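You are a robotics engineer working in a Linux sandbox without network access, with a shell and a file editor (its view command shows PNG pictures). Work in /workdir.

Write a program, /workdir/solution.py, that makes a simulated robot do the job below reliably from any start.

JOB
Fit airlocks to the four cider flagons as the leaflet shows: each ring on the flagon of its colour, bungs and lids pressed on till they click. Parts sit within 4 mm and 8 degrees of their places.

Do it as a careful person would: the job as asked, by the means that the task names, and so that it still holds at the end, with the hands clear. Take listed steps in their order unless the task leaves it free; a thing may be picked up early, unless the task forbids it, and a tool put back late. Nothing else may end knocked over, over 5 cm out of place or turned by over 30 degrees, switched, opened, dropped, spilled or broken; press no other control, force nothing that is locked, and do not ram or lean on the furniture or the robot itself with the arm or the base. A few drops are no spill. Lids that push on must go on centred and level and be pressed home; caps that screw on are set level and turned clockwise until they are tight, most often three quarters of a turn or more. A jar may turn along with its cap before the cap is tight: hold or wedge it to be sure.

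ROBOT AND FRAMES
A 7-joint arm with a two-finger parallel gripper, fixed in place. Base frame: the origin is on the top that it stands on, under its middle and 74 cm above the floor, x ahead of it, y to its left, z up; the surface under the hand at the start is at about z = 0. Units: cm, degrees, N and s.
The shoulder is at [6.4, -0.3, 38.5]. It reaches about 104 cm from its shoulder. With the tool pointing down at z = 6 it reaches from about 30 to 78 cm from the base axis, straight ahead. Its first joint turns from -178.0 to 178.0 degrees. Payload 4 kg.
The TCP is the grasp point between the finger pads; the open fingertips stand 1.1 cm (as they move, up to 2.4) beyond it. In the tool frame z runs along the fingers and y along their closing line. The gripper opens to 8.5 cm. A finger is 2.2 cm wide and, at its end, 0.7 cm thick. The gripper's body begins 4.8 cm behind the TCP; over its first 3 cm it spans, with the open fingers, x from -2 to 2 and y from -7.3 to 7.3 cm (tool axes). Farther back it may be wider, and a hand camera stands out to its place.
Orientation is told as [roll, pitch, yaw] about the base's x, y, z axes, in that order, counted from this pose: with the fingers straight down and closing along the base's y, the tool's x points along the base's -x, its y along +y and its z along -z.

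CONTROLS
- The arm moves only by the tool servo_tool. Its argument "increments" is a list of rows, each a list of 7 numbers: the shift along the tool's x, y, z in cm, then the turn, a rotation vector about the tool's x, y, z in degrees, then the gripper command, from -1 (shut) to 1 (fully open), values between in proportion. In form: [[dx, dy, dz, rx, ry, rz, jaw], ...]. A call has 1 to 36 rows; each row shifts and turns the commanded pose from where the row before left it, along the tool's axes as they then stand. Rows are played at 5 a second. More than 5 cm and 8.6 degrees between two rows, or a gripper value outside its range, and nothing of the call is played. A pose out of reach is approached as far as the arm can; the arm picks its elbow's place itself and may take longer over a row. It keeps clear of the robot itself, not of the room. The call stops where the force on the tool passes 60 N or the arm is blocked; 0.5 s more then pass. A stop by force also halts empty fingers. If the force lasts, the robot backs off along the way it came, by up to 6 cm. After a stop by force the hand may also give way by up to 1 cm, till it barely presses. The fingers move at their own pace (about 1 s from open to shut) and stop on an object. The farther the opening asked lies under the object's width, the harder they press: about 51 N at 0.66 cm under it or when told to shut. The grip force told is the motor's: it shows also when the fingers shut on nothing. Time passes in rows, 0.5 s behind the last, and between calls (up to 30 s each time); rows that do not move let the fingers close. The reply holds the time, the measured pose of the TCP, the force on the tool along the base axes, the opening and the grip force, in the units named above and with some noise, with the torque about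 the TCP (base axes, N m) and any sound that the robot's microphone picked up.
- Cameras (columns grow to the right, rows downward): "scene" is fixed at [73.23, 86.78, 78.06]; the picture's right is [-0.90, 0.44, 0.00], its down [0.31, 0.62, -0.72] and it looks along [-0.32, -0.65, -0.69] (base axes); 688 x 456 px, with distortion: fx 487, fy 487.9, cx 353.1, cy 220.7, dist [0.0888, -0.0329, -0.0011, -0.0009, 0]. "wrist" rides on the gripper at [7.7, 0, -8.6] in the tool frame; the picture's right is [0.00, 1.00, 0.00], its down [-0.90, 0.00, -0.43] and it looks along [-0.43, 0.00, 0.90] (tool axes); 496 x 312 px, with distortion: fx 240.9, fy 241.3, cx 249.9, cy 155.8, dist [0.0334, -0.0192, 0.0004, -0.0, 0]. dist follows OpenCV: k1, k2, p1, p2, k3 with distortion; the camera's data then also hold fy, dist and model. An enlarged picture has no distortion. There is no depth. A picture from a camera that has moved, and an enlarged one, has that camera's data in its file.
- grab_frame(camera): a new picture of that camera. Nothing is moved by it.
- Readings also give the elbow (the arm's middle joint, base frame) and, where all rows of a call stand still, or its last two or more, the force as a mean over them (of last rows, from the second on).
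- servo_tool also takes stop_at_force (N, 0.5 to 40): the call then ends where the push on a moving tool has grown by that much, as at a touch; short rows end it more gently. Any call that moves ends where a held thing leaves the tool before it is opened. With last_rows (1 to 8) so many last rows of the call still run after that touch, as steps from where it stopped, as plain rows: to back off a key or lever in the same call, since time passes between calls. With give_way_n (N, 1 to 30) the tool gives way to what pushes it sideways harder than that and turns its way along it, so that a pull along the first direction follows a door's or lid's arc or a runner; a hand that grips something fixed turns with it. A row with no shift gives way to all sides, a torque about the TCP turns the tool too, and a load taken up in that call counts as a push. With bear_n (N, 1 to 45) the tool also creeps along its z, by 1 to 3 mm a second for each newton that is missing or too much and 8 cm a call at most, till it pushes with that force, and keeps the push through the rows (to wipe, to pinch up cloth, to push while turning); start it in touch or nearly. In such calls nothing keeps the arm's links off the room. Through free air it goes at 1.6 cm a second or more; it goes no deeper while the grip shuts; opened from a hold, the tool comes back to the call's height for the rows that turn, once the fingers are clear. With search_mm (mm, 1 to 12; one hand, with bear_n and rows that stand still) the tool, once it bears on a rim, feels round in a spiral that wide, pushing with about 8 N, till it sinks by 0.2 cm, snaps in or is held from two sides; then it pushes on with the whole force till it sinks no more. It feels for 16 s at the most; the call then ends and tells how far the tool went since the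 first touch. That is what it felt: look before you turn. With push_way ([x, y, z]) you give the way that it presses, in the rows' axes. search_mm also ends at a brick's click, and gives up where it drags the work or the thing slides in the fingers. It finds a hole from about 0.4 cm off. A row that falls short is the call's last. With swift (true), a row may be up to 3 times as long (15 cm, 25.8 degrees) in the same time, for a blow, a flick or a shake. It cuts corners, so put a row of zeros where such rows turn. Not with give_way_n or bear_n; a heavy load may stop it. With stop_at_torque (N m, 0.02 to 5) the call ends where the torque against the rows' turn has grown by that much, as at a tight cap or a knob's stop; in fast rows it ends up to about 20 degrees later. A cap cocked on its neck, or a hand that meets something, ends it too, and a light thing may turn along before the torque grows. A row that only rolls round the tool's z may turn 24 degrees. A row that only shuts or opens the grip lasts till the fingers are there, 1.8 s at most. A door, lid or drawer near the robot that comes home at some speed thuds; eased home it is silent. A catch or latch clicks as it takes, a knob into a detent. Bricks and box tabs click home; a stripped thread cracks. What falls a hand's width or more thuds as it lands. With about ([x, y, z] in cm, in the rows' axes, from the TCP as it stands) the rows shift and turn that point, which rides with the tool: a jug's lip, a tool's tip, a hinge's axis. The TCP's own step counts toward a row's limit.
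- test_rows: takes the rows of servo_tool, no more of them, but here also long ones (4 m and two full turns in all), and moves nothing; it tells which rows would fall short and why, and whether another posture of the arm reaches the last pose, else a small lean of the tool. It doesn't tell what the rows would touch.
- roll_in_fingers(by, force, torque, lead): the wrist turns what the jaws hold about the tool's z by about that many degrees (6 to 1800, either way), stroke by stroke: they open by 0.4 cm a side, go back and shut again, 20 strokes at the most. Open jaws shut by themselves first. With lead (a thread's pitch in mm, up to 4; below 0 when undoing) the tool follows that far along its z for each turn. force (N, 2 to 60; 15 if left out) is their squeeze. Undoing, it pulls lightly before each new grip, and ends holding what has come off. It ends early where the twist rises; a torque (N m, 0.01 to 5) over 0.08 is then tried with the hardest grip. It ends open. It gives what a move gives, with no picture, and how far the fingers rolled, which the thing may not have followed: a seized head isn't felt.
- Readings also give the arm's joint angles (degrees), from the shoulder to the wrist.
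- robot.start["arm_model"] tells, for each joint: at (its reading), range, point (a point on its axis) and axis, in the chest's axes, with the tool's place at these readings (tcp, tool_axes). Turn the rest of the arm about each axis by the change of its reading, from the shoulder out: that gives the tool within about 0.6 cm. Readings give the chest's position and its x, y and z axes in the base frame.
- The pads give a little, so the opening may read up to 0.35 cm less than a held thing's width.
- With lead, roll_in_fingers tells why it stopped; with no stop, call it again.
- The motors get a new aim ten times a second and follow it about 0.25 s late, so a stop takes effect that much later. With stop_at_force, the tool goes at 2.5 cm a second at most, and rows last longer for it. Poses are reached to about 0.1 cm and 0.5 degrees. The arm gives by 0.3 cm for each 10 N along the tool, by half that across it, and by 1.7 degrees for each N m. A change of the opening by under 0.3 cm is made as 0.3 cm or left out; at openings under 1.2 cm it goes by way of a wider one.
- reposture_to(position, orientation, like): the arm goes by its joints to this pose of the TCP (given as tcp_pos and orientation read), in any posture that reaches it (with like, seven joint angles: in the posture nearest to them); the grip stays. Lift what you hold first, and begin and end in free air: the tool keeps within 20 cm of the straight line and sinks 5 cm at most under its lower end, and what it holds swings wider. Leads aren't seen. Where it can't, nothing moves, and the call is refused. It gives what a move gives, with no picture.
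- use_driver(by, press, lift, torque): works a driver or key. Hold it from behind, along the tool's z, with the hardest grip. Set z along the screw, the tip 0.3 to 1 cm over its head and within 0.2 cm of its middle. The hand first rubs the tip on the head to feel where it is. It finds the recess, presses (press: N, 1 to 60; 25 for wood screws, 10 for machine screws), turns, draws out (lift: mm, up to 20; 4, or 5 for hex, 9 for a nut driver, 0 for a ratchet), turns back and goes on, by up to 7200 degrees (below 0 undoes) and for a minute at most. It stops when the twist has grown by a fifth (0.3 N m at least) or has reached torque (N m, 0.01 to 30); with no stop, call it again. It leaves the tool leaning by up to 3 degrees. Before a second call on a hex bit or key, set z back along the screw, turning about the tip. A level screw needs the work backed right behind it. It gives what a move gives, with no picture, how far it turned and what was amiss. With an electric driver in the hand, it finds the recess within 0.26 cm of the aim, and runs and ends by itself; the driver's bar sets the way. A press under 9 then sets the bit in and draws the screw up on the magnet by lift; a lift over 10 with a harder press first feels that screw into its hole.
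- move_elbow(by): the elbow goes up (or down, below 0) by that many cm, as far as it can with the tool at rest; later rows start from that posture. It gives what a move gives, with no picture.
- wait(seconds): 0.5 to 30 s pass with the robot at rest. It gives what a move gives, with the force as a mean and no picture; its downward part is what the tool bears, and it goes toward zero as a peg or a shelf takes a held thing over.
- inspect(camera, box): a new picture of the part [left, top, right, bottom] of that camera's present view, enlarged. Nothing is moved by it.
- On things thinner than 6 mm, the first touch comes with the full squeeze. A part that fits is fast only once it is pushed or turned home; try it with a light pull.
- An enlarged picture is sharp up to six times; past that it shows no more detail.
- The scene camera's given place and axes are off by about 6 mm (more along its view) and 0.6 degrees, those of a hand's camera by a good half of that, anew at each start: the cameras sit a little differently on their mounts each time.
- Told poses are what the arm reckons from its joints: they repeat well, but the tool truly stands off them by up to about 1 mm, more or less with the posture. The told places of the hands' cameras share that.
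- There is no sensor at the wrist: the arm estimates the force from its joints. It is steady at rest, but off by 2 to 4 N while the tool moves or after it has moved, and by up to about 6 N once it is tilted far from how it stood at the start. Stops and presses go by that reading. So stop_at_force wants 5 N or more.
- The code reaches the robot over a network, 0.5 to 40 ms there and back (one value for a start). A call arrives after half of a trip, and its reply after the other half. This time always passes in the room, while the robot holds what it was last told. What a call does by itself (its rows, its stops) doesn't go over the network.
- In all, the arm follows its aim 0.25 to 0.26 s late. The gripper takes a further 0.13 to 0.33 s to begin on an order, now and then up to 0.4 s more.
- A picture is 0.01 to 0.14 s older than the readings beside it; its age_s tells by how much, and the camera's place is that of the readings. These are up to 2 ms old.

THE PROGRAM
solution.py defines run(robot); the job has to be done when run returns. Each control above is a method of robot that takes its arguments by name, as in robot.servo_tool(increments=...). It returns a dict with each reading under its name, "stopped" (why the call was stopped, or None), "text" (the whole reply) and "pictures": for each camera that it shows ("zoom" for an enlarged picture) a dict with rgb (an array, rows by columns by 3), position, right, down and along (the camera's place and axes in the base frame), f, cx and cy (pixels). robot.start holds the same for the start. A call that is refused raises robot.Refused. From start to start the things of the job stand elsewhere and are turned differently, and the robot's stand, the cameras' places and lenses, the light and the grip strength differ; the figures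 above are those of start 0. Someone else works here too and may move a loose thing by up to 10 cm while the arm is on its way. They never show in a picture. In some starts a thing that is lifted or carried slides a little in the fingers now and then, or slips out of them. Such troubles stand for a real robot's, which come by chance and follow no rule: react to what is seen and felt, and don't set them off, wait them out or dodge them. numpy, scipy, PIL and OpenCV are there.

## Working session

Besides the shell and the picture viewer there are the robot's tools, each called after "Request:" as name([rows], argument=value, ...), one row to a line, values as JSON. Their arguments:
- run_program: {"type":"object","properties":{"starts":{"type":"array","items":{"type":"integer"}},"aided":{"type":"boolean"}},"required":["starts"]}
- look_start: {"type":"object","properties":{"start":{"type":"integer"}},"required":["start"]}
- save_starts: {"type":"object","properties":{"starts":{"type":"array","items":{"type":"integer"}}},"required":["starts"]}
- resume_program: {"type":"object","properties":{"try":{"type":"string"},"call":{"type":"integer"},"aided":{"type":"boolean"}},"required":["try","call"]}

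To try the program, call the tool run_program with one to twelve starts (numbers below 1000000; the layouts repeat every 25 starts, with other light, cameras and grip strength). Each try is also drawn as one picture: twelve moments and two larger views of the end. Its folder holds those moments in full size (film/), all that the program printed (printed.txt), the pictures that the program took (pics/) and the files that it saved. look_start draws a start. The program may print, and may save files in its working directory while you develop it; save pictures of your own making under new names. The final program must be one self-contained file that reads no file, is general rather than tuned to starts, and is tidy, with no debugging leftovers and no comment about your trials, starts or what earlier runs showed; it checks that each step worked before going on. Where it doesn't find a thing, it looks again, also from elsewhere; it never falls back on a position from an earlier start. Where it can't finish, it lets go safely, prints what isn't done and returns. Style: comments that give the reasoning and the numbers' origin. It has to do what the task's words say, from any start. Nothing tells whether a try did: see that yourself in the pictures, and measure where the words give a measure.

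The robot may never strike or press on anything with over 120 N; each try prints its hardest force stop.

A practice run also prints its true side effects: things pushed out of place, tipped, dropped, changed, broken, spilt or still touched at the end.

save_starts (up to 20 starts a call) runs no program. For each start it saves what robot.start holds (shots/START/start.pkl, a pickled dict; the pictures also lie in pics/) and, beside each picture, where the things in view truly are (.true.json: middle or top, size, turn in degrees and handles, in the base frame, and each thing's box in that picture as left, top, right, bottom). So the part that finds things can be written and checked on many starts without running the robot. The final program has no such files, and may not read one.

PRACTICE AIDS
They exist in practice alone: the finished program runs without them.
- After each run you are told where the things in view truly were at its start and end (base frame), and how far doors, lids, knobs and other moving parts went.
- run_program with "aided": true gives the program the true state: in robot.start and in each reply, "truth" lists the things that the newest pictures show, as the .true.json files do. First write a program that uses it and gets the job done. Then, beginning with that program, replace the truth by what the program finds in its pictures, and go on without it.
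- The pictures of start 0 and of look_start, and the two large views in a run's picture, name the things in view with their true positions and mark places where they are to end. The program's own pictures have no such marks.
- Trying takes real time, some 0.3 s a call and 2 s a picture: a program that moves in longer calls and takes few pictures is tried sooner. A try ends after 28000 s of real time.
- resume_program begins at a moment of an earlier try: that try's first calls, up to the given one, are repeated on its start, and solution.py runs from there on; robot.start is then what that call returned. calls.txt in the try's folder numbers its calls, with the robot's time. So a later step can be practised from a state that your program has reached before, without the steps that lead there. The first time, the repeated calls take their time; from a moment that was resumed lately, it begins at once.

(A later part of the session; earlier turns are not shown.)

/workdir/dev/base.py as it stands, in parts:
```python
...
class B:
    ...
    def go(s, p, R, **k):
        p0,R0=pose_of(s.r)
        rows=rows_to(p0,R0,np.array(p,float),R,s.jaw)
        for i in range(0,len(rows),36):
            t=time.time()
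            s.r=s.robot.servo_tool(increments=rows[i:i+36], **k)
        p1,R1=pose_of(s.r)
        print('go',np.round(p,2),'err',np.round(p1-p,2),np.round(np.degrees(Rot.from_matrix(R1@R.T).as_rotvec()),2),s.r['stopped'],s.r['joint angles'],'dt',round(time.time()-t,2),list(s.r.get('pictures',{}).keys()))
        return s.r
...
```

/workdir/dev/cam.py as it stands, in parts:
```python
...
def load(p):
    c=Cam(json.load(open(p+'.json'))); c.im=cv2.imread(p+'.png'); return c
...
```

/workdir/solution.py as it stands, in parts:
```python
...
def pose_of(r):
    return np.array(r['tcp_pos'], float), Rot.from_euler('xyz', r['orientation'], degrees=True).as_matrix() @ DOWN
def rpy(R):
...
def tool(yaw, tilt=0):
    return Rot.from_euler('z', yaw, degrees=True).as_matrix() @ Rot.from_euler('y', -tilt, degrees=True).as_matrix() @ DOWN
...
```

View /tmp/a.png

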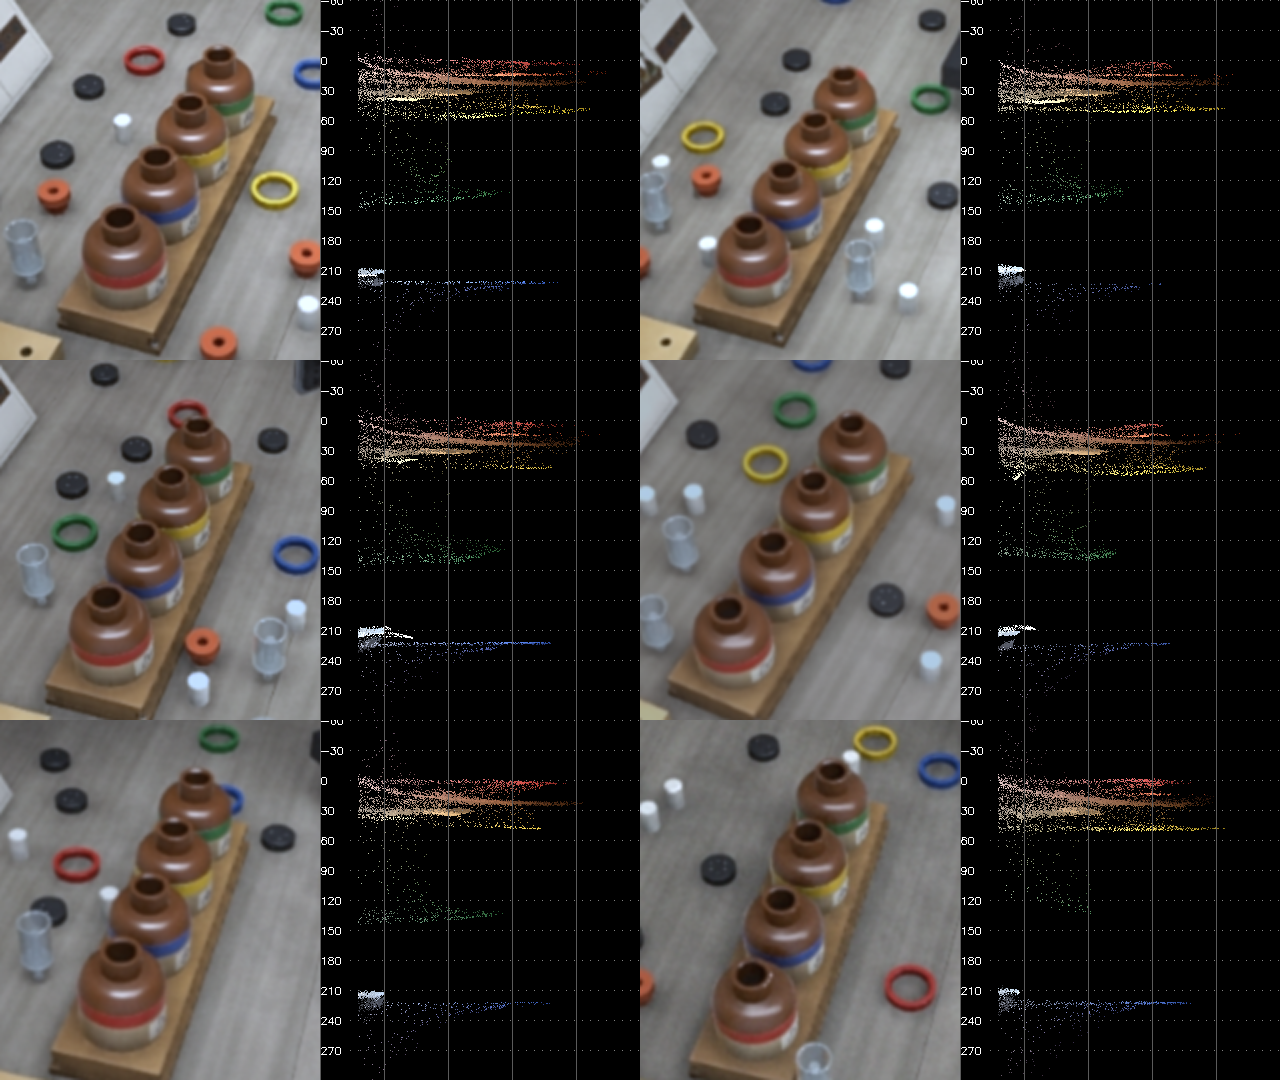

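```bash
cd /workdir; mkdir -p src
cat > dev/build.sh <<'EOF'
#!/bin/bash
cd /workdir; cat src/[0-9]*.py "$@" > solution.py; python3 -m py_compile solution.py; cat src/[0-9]*.py > dev/sol.py
EOF
chmod +x dev/build.sh
cat > src/0_head.py <<'EOF'
"""Fit airlocks to four cider flagons: rings, bungs, cups, bells and lids, in the leaflet's order.

Lengths are in cm, angles in degrees and forces in N; places are in the base frame unless named otherwise.
"""
from dataclasses import dataclass, field
from itertools import permutations, product

import cv2
import numpy as np
from scipy import ndimage
from scipy.optimize import least_squares
from scipy.spatial.transform import Rotation

UP = np.array([0.0, 0.0, 1.0])
TOOL_DOWN = np.diag([-1.0, 1.0, -1.0])  # the tool's axes at orientation [0, 0, 0]


class Trouble(Exception):
    """A step didn't work; its text says what was seen or felt."""


def unit(v):
    return v / np.maximum(np.linalg.norm(v, axis=-1, keepdims=True), 1e-9)


def turn(axis, degrees):
    """Rotation matrices about 'x', 'y' or 'z'; degrees may be an array."""
    a = np.radians(np.asarray(degrees, float))
    i, j = {"x": (1, 2), "y": (2, 0), "z": (0, 1)}[axis]
    m = np.zeros(a.shape + (3, 3)) + np.eye(3)
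    m[..., i, i] = m[..., j, j] = np.cos(a)
    m[..., j, i], m[..., i, j] = np.sin(a), -np.sin(a)
    return m


def tool_axes(yaw, tilt):
    """The tool with a level closing line; a tilt above 0 points the fingers away from the camera's side."""
    return turn("z", yaw) @ turn("y", -np.asarray(tilt, float)) @ TOOL_DOWN


def swing(a, b):
    """The smallest rotation that takes direction a to direction b."""
    return Rotation.align_vectors([b], [a])[0].as_matrix()


def angle_between(a, b):
    return float(np.degrees(np.arccos(np.clip(unit(a) @ unit(b), -1, 1))))


def across(axis):
    """Two unit vectors square to the axis and to each other."""
    first = unit(np.cross(UP if abs(axis[2]) < 0.9 else [0.0, 1.0, 0.0], axis))
    return first, np.cross(axis, first)


def grid(*values):
    """All combinations of the values, as one flat array for each."""
    return [g.ravel() for g in np.meshgrid(*values, indexing="ij")]


EOF
cat > src/2_arm.py <<'EOF'
# ---------------------------------------------------------------------------------------------------------
# The arm: reach, bulk and motion
# ---------------------------------------------------------------------------------------------------------

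# From the robot's arm_model with all joints at zero; the links' 1 cm side steps are left out.
SHOULDER = np.array([6.0, 0.0, 38.5])
UPPER_ARM, FOREARM, WRIST_TO_TCP = 42.08, 31.43, 30.95
# The joints' ranges less a reserve, which covers those side steps and the last corrections.
JOINT_LOW = np.array([-165, -120, -1, 14, -91, -110, -163])
JOINT_HIGH = np.array([165, 120, 1, 140, 91, 110, 163])
FULL_OPENING = 8.5


def posture(pos, axes):
    """Joint angles, with the elbow up and the wrist not flipped, for one or many poses of the tool."""
    wrist = pos - WRIST_TO_TCP * axes[..., 2] - SHOULDER
    reach = np.linalg.norm(wrist, axis=-1)
    bend = np.arccos(np.clip((reach ** 2 - UPPER_ARM ** 2 - FOREARM ** 2) / (2 * UPPER_ARM * FOREARM), -1, 1))
    lean = np.arccos(wrist[..., 2] / reach) - np.arctan2(FOREARM * np.sin(bend), UPPER_ARM + FOREARM * np.cos(bend))
    q1, q2, q4 = np.degrees([np.arctan2(wrist[..., 1], wrist[..., 0]), lean, bend])
    m = np.swapaxes(turn("z", q1) @ turn("y", q2 + q4), -1, -2) @ axes @ turn("z", 180)
    side = np.where(m[..., 0, 2] < 0, -1, 1)
    q5 = -np.degrees(np.arctan2(side * m[..., 1, 2], side * m[..., 0, 2]))
    q6 = side * np.degrees(np.arccos(np.clip(m[..., 2, 2], -1, 1)))
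    q7 = -np.degrees(np.arctan2(side * m[..., 2, 1], -side * m[..., 2, 0]))
    return np.stack([q1, q2, 0 * q1, q4, q5, q6, q7], -1)


def reachable(q):
    return ((q > JOINT_LOW) & (q < JOINT_HIGH)).all(-1)


def tool_pose(q):
    """The inverse of posture()."""
    upper = turn("z", q[..., 0]) @ turn("y", q[..., 1])
    fore = upper @ turn("y", q[..., 3])
    axes = fore @ turn("z", -q[..., 4]) @ turn("y", q[..., 5]) @ turn("z", 180 - q[..., 6])
    return SHOULDER + UPPER_ARM * upper[..., 2] + FOREARM * fore[..., 2] + WRIST_TO_TCP * axes[..., 2], axes


def fingertip(opening):
    """How far the tips stand beyond the TCP: the fingers swing on 5.75 cm links, from 1.1 (open) to 2.4."""
    return 1.1 + np.sqrt(5.75 ** 2 - (opening / 2 - 0.55) ** 2) - 4.4


def finger_balls(opening):
    """Balls (x, y, z, radius) that fill both fingers with their links, in the tool frame."""
    tip, y = fingertip(opening), opening / 2
    balls = [(x, y + r, tip - back, r) for x in (-0.8, 0, 0.8)
             for back, r in ((0.3, 0.36), (0.9, 0.4), (1.6, 0.5), (2.4, 0.6), (3.2, 0.65))]
    knuckle = np.array([y + 2.6, tip - 5.1])
    crank = np.array([5.5 + opening / 12, -6.4 - opening / 3.7])
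    joint, hub = np.array([y + 0.9, tip - 4.3]), np.array([1.3, -7.7])
    for a, b in ((knuckle, crank), (joint, hub), (joint, knuckle)):
        balls += [(x, *(a + (b - a) * t), 0.9) for x in (-1.2, 1.2) for t in (0, 0.33, 0.67, 1)]
    balls = np.array(balls)
    return np.vstack([balls, balls * [1, -1, 1, 1]])


# The rest of the hand as measured in the scene camera, with 0.5 cm to spare: the palm and the wrist, the camera
# on its bracket, the wide module behind it, and the box on the other side.
HAND_BALLS = np.array(
    [(0, y, -8.3, 2.7) for y in (-2, 0, 2)] + [(0, 0, z, 4.7) for z in (-12, -15, -18, -21, -24)]
    + [(0, 0, -30, 7.0), (8.2, 0, -9.7, 2.7), (5.3, 0, -11, 1.6)]
    + [(5.6, y, -15.7, 2.9) for y in (-2.7, 0, 2.7)] + [(-4.9, 0, z, 2.5) for z in (-9.1, -10.8)])


class Obstacles:
    """Upright cylinders (x, y, radius, bottom, top) and boxes (middle, axes, half sizes)."""

    def __init__(self, cylinders=(), boxes=()):
        self.cylinders, self.boxes = list(cylinders), list(boxes)

    def __add__(self, other):
        return Obstacles(self.cylinders + other.cylinders, self.boxes + other.boxes)

    def distance(self, points):
        """From each point to the nearest obstacle; below 0 inside one."""
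        nearest = np.full(points.shape[:-1], 99.0)
        for x, y, radius, bottom, top in self.cylinders:
            side = np.hypot(points[..., 0] - x, points[..., 1] - y) - radius
            end = np.abs(points[..., 2] - (top + bottom) / 2) - (top - bottom) / 2
            nearest = np.minimum(nearest, np.where((side > 0) & (end > 0), np.hypot(side, end), np.maximum(side, end)))
        for middle, axes, half in self.boxes:
            over = np.abs((points - middle) @ axes) - half
            nearest = np.minimum(nearest, np.linalg.norm(np.maximum(over, 0), axis=-1) + np.minimum(over.max(-1), 0))
        return nearest

    def hide(self, eye, points):
        """Which of the points are hidden from the eye."""
        rays = unit(eye - points)[..., None, :] * np.arange(0.6, 36, 1.2)[:, None]
        near = np.linalg.norm(rays, axis=-1) < np.linalg.norm(eye - points, axis=-1)[..., None]
        return ((self.distance(points[..., None, :] + rays) < 0) & near).any(-1)

    def clearance(self, pos, axes, opening, load=None):
        """The gap round the hand, its load (balls in the tool frame) and the forearm, for one or many poses.

        The bench counts for the hand's body only: how low the fingers go is the business of the grasp.
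        """
        fingers = finger_balls(opening)
        balls = np.vstack([HAND_BALLS, fingers] if load is None else [HAND_BALLS, fingers, load])
        middles = pos[..., None, :] + balls[:, :3] @ np.swapaxes(axes, -1, -2)
        gap = (self.distance(middles) - balls[:, 3]).min(-1)
        gap = np.minimum(gap, (middles[..., 2] - balls[:, 3])[..., :len(HAND_BALLS)].min(-1))
        q = posture(pos, axes)
        back = -(turn("z", q[..., 0]) @ turn("y", q[..., 1] + q[..., 3]))[..., None, :, 2]
        forearm = (pos - WRIST_TO_TCP * axes[..., 2])[..., None, :] + back * np.arange(6.0, 32, 6)[:, None]
        return np.minimum(gap, (self.distance(forearm) - 6.0).min(-1))


# The robot's own stand, measured in the scene camera: the pedestal, the arm's column, the mast and the plate.
STAND = Obstacles([(0, 0, 9.8, 0, 6), (6, 0, 5.0, 9, 44), (-5.4, 17, 3.5, 9, 150), (-5.4, 17, 5.5, 9, 11.5)],
                  [(np.array([0.5, 3.2, 7.8]), np.eye(3), np.array([10.7, 18.0, 2.0]))])


class Arm:
    """Moves the robot, and keeps its last readings."""

    def __init__(self, robot):
        self.robot = robot
        self.opening = FULL_OPENING  # as last asked for
        self.load = None  # balls round what is held, in the tool frame
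        self.read(robot.start)

    def read(self, reply):
        self.reply = reply
        self.pos = np.array(reply["tcp_pos"], float)
        self.axes = Rotation.from_euler("xyz", reply["orientation"], degrees=True).as_matrix() @ TOOL_DOWN
        self.width = float(reply["grip_width"])
        self.force = np.array(reply["ft_force"], float)
        return reply

    def rows(self, poses, step=4.0, turn_step=7.0):
        """Rows that lead from here through the poses in straight lines."""
        rows, pos, axes = [], self.pos, self.axes
        for goal, goal_axes in poses:
            rotation = Rotation.from_matrix(axes.T @ goal_axes).as_rotvec(degrees=True)
            count = int(np.ceil(max(np.linalg.norm(goal - pos) / step, np.linalg.norm(rotation) / turn_step, 0.1)))
            for _ in range(count):
                rows.append([*(axes.T @ (goal - pos) / count), *(rotation / count)])
                axes = axes @ Rotation.from_rotvec(rotation / count, degrees=True).as_matrix()
            pos = goal
        return rows

    def with_jaw(self, rows):
        return [[*map(float, row), float(2 * self.opening / FULL_OPENING - 1)] for row in rows]

    def play(self, rows, rest=0, **options):
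        """Plays the rows and then some that stand still; returns why the robot stopped, if it did."""
        rows = self.with_jaw(rows + [[0] * 6] * rest)
        for first in range(0, len(rows), 36):
            if self.read(self.robot.servo_tool(increments=rows[first:first + 36], **options))["stopped"]:
                break
        return self.reply["stopped"]

    def line(self, pos, axes=None, step=3.0, rest=2, **options):
        return self.play(self.rows([(pos, self.axes if axes is None else axes)], step), rest, **options)

    def grip(self, opening):
        self.opening = float(np.clip(opening, 0, FULL_OPENING))
        self.play([], rest=4)

    def falls_short(self, poses):
        """Whether the robot itself says that it can't follow these poses."""
        rows = self.rows(poses, step=60, turn_step=60)
        return "would fall short: row" in self.robot.test_rows(increments=self.with_jaw(rows[:36]))["text"]

    def reposture(self, pos, axes):
        angles = Rotation.from_matrix(axes @ TOOL_DOWN).as_euler("xyz", degrees=True)
        try:
            self.read(self.robot.reposture_to(position=pos.tolist(), orientation=angles.tolist(),
                                              like=posture(pos, axes).tolist()))
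        except self.robot.Refused as refusal:
            raise Trouble(f"the arm can't change its posture: {refusal}") from refusal

    @staticmethod
    def raised(pos, axes, height):
        """The posture for this pose lifted to a height, and drawn in or out as far as the reach asks."""
        out = unit((pos - SHOULDER) * [1, 1, 0])
        shifts = np.array(sorted(np.arange(-24.0, 25, 2), key=abs))
        q = posture(pos + UP * max(height - pos[2], 0) + shifts[:, None] * out, axes + np.zeros((len(shifts), 3, 3)))
        return q[np.argmax(reachable(q))]

    def route(self, pos, axes, obstacles):
        """Poses from here to there that keep clear, or None.

        The way is straight in the joints' angles, which keeps every joint off its ends; if something is in the
        way, it is led over it, higher and higher.
        """
        opening = max(self.width, self.opening)
        ends = obstacles.clearance(np.array([self.pos, pos]), np.array([self.axes, axes]), opening, self.load)
        for height in (None, 16, 22, 28, 34, 40, 46):
            stations = [posture(self.pos, self.axes), posture(pos, axes)]
            if height:
                stations[1:1] = [self.raised(self.pos, self.axes, height), self.raised(pos, axes, height)]
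            way = [stations[0]]
            for a, b in zip(stations, stations[1:]):
                count = int(np.ceil(np.abs((b - a) * [1, 1, 1, 1, 0.4, 0.5, 0.35]).max() / 2.2 - 1e-3))
                way += [a + (b - a) * (i + 1) / count for i in range(count)]
            places, turns = tool_pose(np.array(way))
            # 3 cm to spare, as the arm cuts corners; near the ends only as much as the ends themselves have.
            need = np.minimum.reduce([np.full(len(way), 3.0),
                                      ends[0] - 0.15 + 0.15 * np.linalg.norm(places - self.pos, axis=1),
                                      ends[1] - 0.15 + 0.15 * np.linalg.norm(places - pos, axis=1)])
            over_bench = places[:, 2].min() > min(self.pos[2], pos[2], 12) - 0.5
            if over_bench and (obstacles.clearance(places, turns, opening, self.load) >= need).all():
                return list(zip(places[1:], turns[1:])) + [(pos, axes)]
        return None

    def travel(self, pos, axes, obstacles):
        """Goes to a pose in free air and comes to rest there."""
        for _ in range(3):
            poses = self.route(pos, axes, obstacles)
            if poses is None:
                raise Trouble("no clear way for the hand")
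            stopped = self.play(self.rows(poses, step=4.5, turn_step=8), rest=3, **{})
            if np.linalg.norm(self.pos - pos) < 0.5 and np.trace(self.axes.T @ axes) > 2.999:
                return
            print("DEBUG short", stopped, self.reply["text"], posture(pos, axes).round())
            self.straighten(obstacles)
        raise Trouble("the arm doesn't reach its pose")

    def straighten(self, obstacles):
        """Rises over everything and takes the posture that the planning counts on."""
        pos, axes = tool_pose(self.raised(self.pos, self.axes, 42))
        if np.linalg.norm(pos - self.pos) > 0.5:
            self.play(self.rows(self.route(pos, axes, obstacles) or [(pos, axes)]))
        bearing = np.degrees(np.arctan2(self.pos[1], self.pos[0] - SHOULDER[0]))
        self.reposture(turn("z", bearing) @ [42.0, 0, 0] + [SHOULDER[0], 0, 42], tool_axes(bearing + 180, 0))


EOF
cat > /tmp/t.py <<'EOF'
exec(open('src/0_head.py').read()+open('src/2_arm.py').read())
np.set_printoptions(precision=1,suppress=True)
p=np.array([29.1,18.6,26.4]);R=tool_axes(320,30); q=posture(p,R); print(q,tool_pose(q)[0],abs(tool_pose(q)[1]-R).max())
import time
for P in ([7.8,-15.7],[14.4,5.7],[15.9,9.3],[18,-3.9],[14.7,-18.7],[24,0],[77.2,54.7],[86.9,24.3],[83.5,38]):
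    t=time.time()
    yaw,tilt=grid(np.arange(0,360,7.5),np.arange(-70,71,5)); R=tool_axes(yaw,tilt); pos=np.array([*P,.7])-R[...,2]*1.5
    q=posture(pos,R); ok=reachable(q); c=STAND.clearance(pos[ok],R[ok],6.5); i=np.where(ok)[0][c>.5]; i=i[np.argsort(abs(tilt[i]),kind='stable')]
    print(P,len(i),round(time.time()-t,2),[(float(yaw[k]),int(tilt[k])) for k in i[:6]],q[i[0]] if len(i) else None)
EOF
python3 /tmp/t.py
```

```text
[ 68.5  17.1   0.  127.2  36.8  52.4  44.3] [29.1 18.6 26.4] 4.440892098500626e-16
[7.8, -15.7] 17 0.01 [(82.5, 30), (90.0, 30), (97.5, 30), (105.0, 30), (82.5, 35), (90.0, 35)] [-90.6  59.4  -0.  128.7  -9.3  22.    2.6]
[14.4, 5.7] 34 0.01 [(0.0, -30), (7.5, -30), (180.0, 30), (187.5, 30), (195.0, 30), (202.5, 30)] [  13.    62.7    0.   140.   -44.3    9.3 -147.4]
[15.9, 9.3] 59 0.01 [(7.5, -25), (15.0, -25), (22.5, -25), (187.5, 25), (195.0, 25), (202.5, 25)] [  25.3   59.6    0.   139.6  -57.2    8.8 -139.3]
[18, -3.9] 86 0.01 [(0.0, -25), (142.5, 25), (150.0, 25), (157.5, 25), (165.0, 25), (172.5, 25)] [ -8.6  59.6  -0.  139.5  32.7   6.7 155.3]
[14.7, -18.7] 155 0.01 [(67.5, 15), (75.0, 15), (82.5, 15), (90.0, 15), (97.5, 15), (105.0, 15)] [ -78.3   55.1   -0.   138.7   81.2   -8.5 -114.4]
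[24, 0] 168 0.01 [(7.5, -15), (172.5, 15), (180.0, 15), (187.5, 15), (352.5, -15), (22.5, -20)] [   2.4   55.5    0.   139.9  -73.2   -1.4 -101.9]
[77.2, 54.7] 38 0.0 [(22.5, 35), (52.5, 35), (202.5, -35), (210.0, -35), (217.5, -35), (225.0, -35)] [ 41.4  92.2   0.   15.6  16.8  39.9 151.3]
[86.9, 24.3] 103 0.0 [(0.0, 25), (30.0, 25), (37.5, 25), (172.5, -25), (180.0, -25), (187.5, -25)] [ 19.9  86.5   0.   24.   11.4  46.4 153.9]
[83.5, 38] 76 0.0 [(0.0, 30), (7.5, 30), (15.0, 30), (37.5, 30), (45.0, 30), (52.5, 30)] [ 31.8  90.5   0.   16.7  20.6  48.5 137.8]
```

```bash
cd /workdir; cat > src/3_vision.py <<'EOF'
# ---------------------------------------------------------------------------------------------------------
# Pictures: colours and edges
# ---------------------------------------------------------------------------------------------------------

def ramp(value, zero, one):
    return np.clip((value - zero) / (one - zero), 0, 1)


def sample(image, pixels):
    """The image at these (fractional) pixels; 0 outside it."""
    flat = np.ascontiguousarray(pixels.reshape(-1, 2), np.float32)
    padded = np.concatenate([flat, np.zeros((-len(flat) % 1024 + 1024, 2), np.float32)]).reshape(-1, 1024, 2)
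    values = cv2.remap(image, padded, None, cv2.INTER_LINEAR).reshape((-1,) + image.shape[2:])
    return values[:len(flat)].reshape(pixels.shape[:-1] + image.shape[2:])


def bench_colour(rgb):
    """The colour of the bench: the commonest weak tint in the middle of a picture that shows mostly bench."""
    height, width = rgb.shape[:2]
    pixels = rgb[height // 8:, width // 6:-width // 6].reshape(-1, 3) + 4.0
    pixels = pixels[(pixels.min(1) > 50) & (pixels.max(1) < 250)]
    tint = np.log(pixels[:, [0, 2]] / pixels[:, [1]])
    counts, reds, blues = np.histogram2d(*tint.T, bins=70, range=[[-0.3, 0.4], [-0.5, 0.2]])
    i, j = np.unravel_index(ndimage.gaussian_filter(counts, 1.5).argmax(), counts.shape)
    return np.median(pixels[np.hypot(tint[:, 0] - reds[i] - 0.005, tint[:, 1] - blues[j] - 0.005) < 0.04], 0)


# Hue, its tolerance, and the least saturation, in pictures balanced so that the bench is grey.
HUES = {"red": (2, 5, 0.4), "orange": (14, 4.5, 0.42), "glaze": (19, 7, 0.28), "wood": (33, 6, 0.25),
        "yellow": (49, 8, 0.42), "green": (133, 25, 0.22), "blue": (223, 12, 0.33)}
RING_COLOURS = ("red", "blue", "yellow", "green")


class View:
    """A picture with its camera. error is the camera's true shift (cm) and turn (degrees) in its own axes."""

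    def __init__(self, picture, bench, error=np.zeros(6), hand=None):
        self.picture, self.bench = picture, bench
        self.hand = hand  # the fingers as obstacles to the sight, if the camera rides on the hand
        self.rgb = np.asarray(picture["rgb"], np.float32)
        self.size = np.array(self.rgb.shape[1::-1])
        self.focal = np.array([picture["f"], picture.get("fy", picture["f"])], float)
        self.middle = np.array([picture["cx"], picture["cy"]], float)
        self.dist = np.array(picture.get("dist", np.zeros(5)), float)
        self.told_axes = Rotation.from_matrix([picture[k] for k in ("right", "down", "along")]).as_matrix()
        self.correct(error)
        self.cache = {}

    def correct(self, error):
        self.eye = np.array(self.picture["position"], float) + error[:3] @ self.told_axes
        self.axes = Rotation.from_rotvec(error[3:6], degrees=True).as_matrix() @ self.told_axes
        return self

    def project(self, points):
        v = (points - self.eye) @ self.axes.T
        xy = np.clip(v[..., :2] / np.maximum(v[..., 2:], 1e-3), -1.9, 1.9)
        k1, k2, p1, p2 = self.dist[:4]
        r2 = (xy ** 2).sum(-1, keepdims=True)
        xy = xy * (1 + k1 * r2 + k2 * r2 ** 2 + 2 * (xy @ [p2, p1])[..., None]) + r2 * [p2, p1]
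        return xy * self.focal + self.middle

    def rays(self, pixels):
        matrix = np.array([[self.focal[0], 0, self.middle[0]], [0, self.focal[1], self.middle[1]], [0, 0, 1]])
        xy = cv2.undistortPoints(np.array(pixels, float).reshape(-1, 1, 2), matrix, self.dist).reshape(-1, 2)
        return unit(np.c_[xy, np.ones(len(xy))] @ self.axes)

    def on_level(self, pixels, z):
        rays = self.rays(pixels)
        return self.eye + rays * (z - self.eye[2]) / np.minimum(rays[:, 2:], -1e-3)

    def scale(self, point):
        """Pixels to the cm at a point."""
        return self.focal[0] / max((point - self.eye) @ self.axes[2], 1.0)

    def frames(self, pixels, border=3):
        return ((pixels > border) & (pixels < self.size - 1 - border)).all(-1)

    def colour(self, name):
        """For each pixel, from 0 to 1, how well it shows the named colour."""
        if "hsv" not in self.cache:
            balanced = ((cv2.GaussianBlur(self.rgb, (0, 0), 0.7) + 4) / self.bench).astype(np.float32)
            self.cache["balanced"], self.cache["hsv"] = balanced, cv2.cvtColor(balanced, cv2.COLOR_RGB2HSV)
        if name not in self.cache:
            hue, saturation, _ = cv2.split(self.cache["hsv"])
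            middle, tolerance, least = HUES[name]
            off = np.abs((hue - middle + 180) % 360 - 180)
            self.cache[name] = ramp(off, 1.7 * tolerance, tolerance) * ramp(saturation, least - 0.08, least + 0.08)
        return self.cache[name]

    def slopes(self, blur):
        """The three channels' gradients (rows, columns, 6), on a root scale that evens out light and shade."""
        if blur not in self.cache:
            image = cv2.GaussianBlur(np.sqrt(self.rgb + 8), (0, 0), blur)
            self.cache[blur] = [cv2.Sobel(image, -1, *order, scale=blur / 8) for order in ((1, 0), (0, 1))]
        return self.cache[blur]

    def edge(self, pixels, normals, blur):
        """How strong an edge runs square to the normals at these pixels, from 0 to 1."""
        gx, gy = (sample(image, pixels) for image in self.slopes(blur))
        nx, ny = normals[..., :1], normals[..., 1:]
        strength = np.linalg.norm(gx * nx + gy * ny, axis=-1) - np.linalg.norm(gy * nx - gx * ny, axis=-1)
        strength = np.maximum(strength, 0)
        return strength / (strength + 0.25)  # 0.25: a step of about 15 grey levels, well over the grain


@dataclass
class Outline:
    """Points on a shape's visible edges with the edges' directions, in a frame whose z is the shape's axis."""
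    view: View
    points: np.ndarray
    tangents: np.ndarray

    def pixels(self, origin, frame):
        """The points' pixels and the edges' normals there; origin may hold many places."""
        places = self.points @ frame.T
        middle = origin.reshape(-1, 3).mean(0)
        way = unit(self.view.project(middle + places + 0.02 * self.tangents @ frame.T)
                   - self.view.project(middle + places))
        return self.view.project(origin[..., None, :] + places), way[:, ::-1] * [1, -1]

    def score(self, origin, frame, blur):
        pixels, normals = self.pixels(origin, frame)
        return self.view.edge(pixels, normals, blur).mean(-1) if len(self.points) else np.zeros(origin.shape[:-1])

    def snap(self, origin, frame, reach):
        """The best edge within reach (pixels) of each point: its pixel, its normal and its weight."""
        pixels, normals = self.pixels(origin, frame)
        steps = np.arange(-reach, reach + 0.01, 0.25)
        strength = self.view.edge(pixels[:, None] + steps[:, None] * normals[:, None], normals[:, None], 1.0)
        peaks = np.zeros_like(strength)
        inner = strength[:, 1:-1]
        peaks[:, 1:-1] = inner * (inner >= strength[:, :-2]) * (inner >= strength[:, 2:])
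        best = (peaks * (1 - 0.5 * (steps / reach) ** 2)).argmax(1)
        weight = ramp(peaks[np.arange(len(best)), best], 0.1, 0.4)
        return pixels + steps[best][:, None] * normals, normals, weight


def frame_of(axis):
    return np.column_stack([*across(axis), axis])


def outline(shape, view, origin, frame, others=None):
    """The edges of a shape that a view shows: its rims, and the two flanks of each of its walls."""
    eye = (view.eye - origin) @ frame
    points, tangents = [], []
    for radius, z in shape.rims:
        a = np.linspace(0, 2 * np.pi, int(24 + 24 * radius), endpoint=False)
        points.append(np.c_[radius * np.cos(a), radius * np.sin(a), np.full(len(a), z)])
        tangents.append(np.c_[-np.sin(a), np.cos(a), 0 * a])
    for radius, low, high in shape.walls:
        if np.hypot(*eye[:2]) > 1.5 * radius:
            z = np.arange(low + 0.15, high - 0.1, 0.2)
            for a in np.arctan2(eye[1], eye[0]) + np.array([-1, 1]) * np.arccos(radius / np.hypot(*eye[:2])):
                points.append(np.c_[np.full((len(z), 2), radius) * [np.cos(a), np.sin(a)], z])
                tangents.append(np.tile(UP, (len(z), 1)))
    points, tangents = np.vstack(points), np.vstack(tangents)
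    seen = view.frames(view.project(origin + points @ frame.T))
    rays = points[:, None] + unit(eye - points)[:, None] * np.arange(0.1, 7, 0.07)[:, None]
    r, z = np.hypot(rays[..., 0], rays[..., 1]), rays[..., 2]
    for inner, outer, low, high in shape.opaque:
        seen &= ~((r > inner + 0.02) & (r < outer - 0.02) & (z > low + 0.02) & (z < high - 0.02)).any(1)
    if view.hand is not None:
        seen &= ~view.hand(view.eye, origin + points @ frame.T)
    if others is not None:
        seen &= ~others.hide(view.eye, origin + points @ frame.T)
    return Outline(view, points[seen], tangents[seen])


def fit_edges(outlines, place, start, spread, reaches=(4, 2.5, 1.5)):
    """Fits numbers to the pictures' edges, and tells the share of each outline that was found.

    place(numbers) gives (origin, frame) for each outline, and may correct the views on its way. spread tells how
    far each number is expected to lie from its start.
    """
    start, spread = np.array(start, float), np.array(spread, float)
    numbers = start
    for reach in reaches:
        snaps = [o.snap(*pose, reach) for o, pose in zip(outlines, place(numbers))]

        def misses(x):
            return [((o.view.project(origin + o.points @ frame.T) - pixels) * normals).sum(1)
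                    for o, (origin, frame), (pixels, normals, _) in zip(outlines, place(x), snaps)]

        def residuals(x):
            # Cauchy's loss: a point that snapped to some other edge hardly pulls.
            miss = np.concatenate(misses(x))
            pull = np.sign(miss) * np.sqrt(np.log1p((2.5 * miss / reach) ** 2)) * np.concatenate([s[2] for s in snaps])
            return np.r_[pull, (x - start) / spread]

        numbers = least_squares(residuals, numbers, x_scale=spread, max_nfev=12).x
    return numbers, [float((s[2] * (np.abs(m) < 1.0)).sum() / max(len(m), 20)) for m, s in zip(misses(numbers), snaps)]


def finger_shade(pos, axes, opening):
    """A test for what the fingers hide from the hand's camera."""
    tip, y = fingertip(opening), opening / 2

    def hidden(eye, points):
        eye, points = (eye - pos) @ axes, (points - pos) @ axes
        rays = points[..., None, :] + (eye - points)[..., None, :] * np.linspace(0, 1, 2)[:, None]
        shaded = np.zeros(points.shape[:-1], bool)
        boxes = [((-1.2, y - 0.05, tip - 4), (1.2, y + 1.4, tip + 0.1)), ((-2.1, y + 0.2, -9), (2.1, y + 3.6, tip - 3.2)),
                 ((-2.1, 0, -9), (2.1, y + 1, tip - 4.6 - opening / 5))]
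        for (low, high), side in product(boxes, (1, -1)):
            a, b = rays[..., 0, :] * [1, side, 1], rays[..., 1, :] * [1, side, 1]
            t = (np.array([low, high]).reshape((2,) + (1,) * (a.ndim - 1) + (3,)) - a) / (b - a + 1e-9)
            shaded |= np.maximum(t.min(0).max(-1), 0) < np.minimum(t.max(0).min(-1), 1)
        return shaded

    return hidden


class Eyes:
    """Takes pictures, and knows how the hand's camera truly sits."""

    def __init__(self, robot, arm):
        self.robot, self.arm = robot, arm
        self.error = np.zeros(6)
        self.first = robot.start["pictures"]["wrist"]
        self.bench = {name: bench_colour(picture["rgb"]) for name, picture in robot.start["pictures"].items()}
        told = View(self.first, None)
        self.mount = (told.eye - arm.pos) @ arm.axes  # the camera's place and axes in the tool frame
        self.mount_axes = told.axes @ arm.axes

    def wrap(self, picture):
        return View(picture, self.bench["wrist"], self.error, finger_shade(self.arm.pos, self.arm.axes, self.arm.width))

    def scene(self):
        return View(self.robot.grab_frame(camera="scene")["pictures"]["scene"], self.bench["scene"])

    def wide(self):
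        return self.wrap(self.robot.grab_frame(camera="wrist")["pictures"]["wrist"])

    def close(self, points, margin):
        """An enlarged picture of these points, with a margin (cm) round them."""
        points = np.reshape(points, (-1, 3))
        now = dict(zip(("right", "down", "along"), self.mount_axes @ self.arm.axes.T),
                   position=self.arm.pos + self.arm.axes @ self.mount)
        view = View({**self.first, **now}, None, self.error)
        pixels, extra = view.project(points), margin * view.scale(points.mean(0))
        half = np.maximum((np.ptp(pixels, axis=0) / 2 + extra), view.size / 12)  # no gain past six times
        half = np.minimum(view.size / 2, view.size * (half / view.size).max())
        middle = np.clip((pixels.min(0) + pixels.max(0)) / 2, half, view.size - half)
        box = [int(round(v)) for v in (*(middle - half), *(middle + half))]
        return self.wrap(self.robot.inspect(camera="wrist", box=box)["pictures"]["zoom"])

    def go_and_face(self, target, distance, obstacles, lean=0, bearing=None):
        """Takes the camera to a pose that shows the target, clear of the fingers, from that distance.

        The sight should lean by about `lean` from straight down and, if given, the hand should have about that
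        yaw; where the reach or the room doesn't allow it, the nearest pose that they do allow is taken.
        """
        yaw, tilt, far = grid(np.arange(0, 360, 15.0), np.arange(-65, 46, 10.0), distance * np.array([1, 1.2, 1.45]))
        axes = tool_axes(yaw, tilt)
        sight = turn("y", -15) @ UP  # 15 degrees off the tool's axis: in the upper, free part of the picture
        pos = target - (axes @ (self.mount + far[:, None] * sight)[..., None])[..., 0]
        q = posture(pos, axes)
        cost = (np.abs(np.abs(tilt + 15) - lean) + 60 * (far / distance - 1) + 0.1 * np.abs(tilt)
                + 0.3 * np.maximum(15 - np.abs(q[:, 5]), 0))
        if bearing is None:
            cost += 0.04 * np.abs(q - posture(self.arm.pos, self.arm.axes)).sum(1)
        else:
            cost += 0.3 * np.abs((yaw - bearing + 180) % 360 - 180)
        usable = np.flatnonzero(reachable(q) & (pos[:, 2] > 9))
        usable = usable[obstacles.clearance(pos[usable], axes[usable], self.arm.opening, self.arm.load) > 2.5]
        for i in sorted(usable, key=lambda i: cost[i])[:60]:
            blocked = obstacles.hide(pos[i] + axes[i] @ self.mount, target[None] + 1.5 * UP)[0]
            if not blocked and self.arm.route(pos[i], axes[i], obstacles):
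                self.arm.travel(pos[i], axes[i], obstacles)
                return True
        return False


EOF
cat > src/1_shapes.py <<'EOF'
# ---------------------------------------------------------------------------------------------------------
# The things. All measures come from pictures of the hand's camera, taken from several sides.
# ---------------------------------------------------------------------------------------------------------

@dataclass(frozen=True, eq=False)
class Shape:
    """A round thing, with z counted along its axis from its foot."""
    name: str
    radius: float
    height: float
    rims: tuple  # sharp circular edges: (radius, z)
    walls: tuple = ()  # cylinders whose flanks show: (radius, from z, to z)
    opaque: tuple = ()  # what hides edges: (inner radius, outer radius, from z, to z)


NECK_TOP = 12.6
NECK = Shape("neck", 1.9, NECK_TOP, rims=((1.9, NECK_TOP), (1.57, NECK_TOP), (1.4, NECK_TOP - 0.17)),
             opaque=((1.5, 1.9, 10, NECK_TOP - 0.1),))
FLAGON_RADIUS, BAND_Z, FLAGON_PITCH = 4.3, 7.0, 9.5


EOF
cat > src/4_bench.py <<'EOF'
# ---------------------------------------------------------------------------------------------------------
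# The bench: the fixed things
# ---------------------------------------------------------------------------------------------------------

def facing_arc(view, colour, places, radius, z):
    """The mean of a colour over the side of a level circle that faces the camera, for many middles (x, y)."""
    towards = view.eye[:2] - places
    a = np.arctan2(towards[..., 1], towards[..., 0])[..., None] + np.radians([-60, -30, 0, 30, 60])
    points = np.stack([places[..., :1] + radius * np.cos(a), places[..., 1:] + radius * np.sin(a), z + 0 * a], -1)
    return sample(view.colour(colour), view.project(points)).mean(-1)


def find_row(views):
    """The row of flagons, roughly: its middle, its bearing, and how plainly it was seen (0 to 1).

    A flagon is a coloured band under a glazed shoulder and neck; the row is four of these, each with another
    colour, at the tray's pitch.
    """
    step = 0.6
    places = np.stack(np.meshgrid(np.arange(-20, 100, step), np.arange(-80, 80, step), indexing="ij"), -1)
    maps = 0
    for view in views:
        glaze = np.mean([facing_arc(view, "glaze", places, r, z) for r, z in ((4.2, 8.6), (3, 10), (1.9, 11.5))], 0)
        bands = np.stack([facing_arc(view, c, places, FLAGON_RADIUS, BAND_Z) for c in RING_COLOURS], -1)
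        maps = maps + glaze[..., None] * (0.15 + bands) / len(views)
    maps = cv2.dilate(maps.astype(np.float32), np.ones((2, 2)))
    best = (0.0, np.zeros(2), 0.0)
    for bearing in np.arange(0, 180, 1.5):
        shifts = np.round((np.arange(4)[:, None] - 1.5) * FLAGON_PITCH / step * turn("z", bearing)[:2, 0]).astype(int)
        slots = [np.roll(maps, -shift, (0, 1)) for shift in shifts]
        i = np.unravel_index(sum(np.sqrt(slot.max(-1)) for slot in slots).argmax(), maps.shape[:2])
        score = max(np.mean([np.sqrt(slot[i][c]) for slot, c in zip(slots, order)]) for order in permutations(range(4)))
        best = max(best, (float(score), places[i] - step / 2, bearing), key=lambda b: b[0])
    return best[1], best[2], best[0]


EOF
dev/build.sh; cat > /tmp/t.py <<'EOF'
import sys,pickle,time; sys.path.insert(0,'dev')
from sol import *
for s in range(13):
    d=pickle.load(open(f'shots/{s}/start.pkl','rb')); t=time.time()
    vs=[View(p,bench_colour(p['rgb'])) for p in d['pictures'].values()]
    print(s,[v.bench for v in vs],find_row(vs[:1]),find_row(vs),round(time.time()-t,1))
EOF
python3 /tmp/t.py | sed 's/np.float64//g; s/array//g'
```

```text
0 [([137., 126., 112.]), ([143., 142., 130.])] (([42.1, 10.3]), (45.0), 0.7875691652297974) (([42.1, 10.3]), (45.0), 0.621133029460907) 3.0
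1 [([142., 127., 106.]), ([135., 121.,  97.])] (([49.9,  8.5]), (45.0), 0.7707299590110779) (([49.9,  8.5]), (45.0), 0.6014066934585571) 2.9
2 [([127., 111.,  95.]), ([118., 103.,  88.])] (([ 32.5, -23.9]), (0.0), 0.7664642333984375) (([ 31.9, -23.9]), (0.0), 0.5606008768081665) 2.8
3 [([167., 145., 118.]), ([148., 129., 106.])] (([51.1,  9.1]), (45.0), 0.7759258151054382) (([51.1,  9.1]), (45.0), 0.6034272909164429) 2.8
4 [([185., 160., 141.]), ([135., 120., 103.])] (([52.3, 25.9]), (43.5), 0.7591986060142517) (([52.3, 25.9]), (43.5), 0.5838499665260315) 2.8
5 [([132., 123., 109.]), ([190., 182., 171.])] (([40.9,  1.9]), (46.5), 0.7398186326026917) (([40.9,  1.9]), (46.5), 0.5645577907562256) 2.8
6 [([131., 123., 109.]), ([123., 115., 100.])] (([45.1,  5.5]), (43.5), 0.724550187587738) (([45.1,  5.5]), (43.5), 0.5941877365112305) 2.8
7 [([152., 136., 113.]), ([204., 182., 153.])] (([52.3, 15.1]), (45.0), 0.6128904819488525) (([54.1, 17.5]), (45.0), 0.5614537000656128) 2.9
8 [([135., 127., 114.]), ([134., 124., 109.])] (([52.9, 10.3]), (45.0), 0.7260032296180725) (([52.9, 10.3]), (45.0), 0.5620430707931519) 3.0
9 [([153., 138., 118.]), ([150., 141., 123.])] (([43.9, 18.7]), (43.5), 0.799222469329834) (([44.5, 18.7]), (43.5), 0.6794294714927673) 3.0
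10 [([169., 156., 130.]), ([194., 169., 139.])] (([51.7, 19.3]), (43.5), 0.8240419030189514) (([51.7, 19.3]), (43.5), 0.627128541469574) 3.0
11 [([169., 141., 115.]), ([200., 171., 145.])] (([41.5, -0.5]), (45.0), 0.7040818333625793) (([41.5, -0.5]), (45.0), 0.5302276611328125) 2.9
12 [([118., 108.,  93.]), ([123., 111.,  95.])] (([36.7, -0.5]), (46.5), 0.8054138422012329) (([37.3, -0.5]), (43.5), 0.6178516745567322) 2.9
```

```bash
cd /workdir; cat > dev/gather.py <<'EOF'
import pickle
def run(robot):
    arm=Arm(robot); eyes=Eyes(robot,arm); log=[]
    def keep(tag,v): log.append((tag,v.picture,arm.pos,arm.axes,arm.width))
    arm.straighten(STAND)
    v=eyes.scene(); keep('scene',v)
    o,b,sc=find_row([v])
    if facing_arc(v,'green',(o+14.25*turn('z',b)[:2,0])[None],4.3,7)>facing_arc(v,'green',(o-14.25*turn('z',b)[:2,0])[None],4.3,7): b+=180
    T=turn('z',b); O=np.r_[o,0]; print(o,b,sc)
    obs=STAND+Obstacles([],[(O+[0,0,6.5],T,np.array([21,7,6.5])),(O+T@[0,-25-7.5,13],T@turn('x',-60),np.array([23,16,1.5])),(O+[0,0,4],T,np.array([50,36,4]))])
    necks=np.array([O+T@[(i-1.5)*9.5,0,12.6] for i in range(4)])
    az=np.degrees(np.arctan2(o[1],o[0]-6))
    print(eyes.go_and_face(necks.mean(0),34,obs,0,None)); keep('first',eyes.wide())
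    for pair,d,lean,bear in ((0,22,0,70),(1,22,0,130),(0,26,40,180),(1,26,40,240),(0,22,0,290),(1,22,10,300),(0,30,35,90),(1,36,25,180)):
        P=necks[2*pair:2*pair+2]
        ok=eyes.go_and_face(P.mean(0),d,obs,lean,az+bear); print(ok,arm.reply['joint angles'],posture(arm.pos,arm.axes).round(),arm.reply['t'])
        keep('cal',eyes.close(P,4.5))
    for u,w in ((-36,17),(-12,17),(12,17),(36,17),(36,-15),(12,-15),(-12,-15),(-36,-15)):
        ok=eyes.go_and_face(O+T@[u,w,0],38,obs,0,None); print(ok,arm.reply['joint angles'],posture(arm.pos,arm.axes).round(),arm.reply['t'])
        keep('survey',eyes.wide())
    pickle.dump(dict(log=log,bench=eyes.bench,row=(o,b)),open('log.pkl','wb'))
EOF
dev/build.sh dev/gather.py
```

```text
(no output)
```

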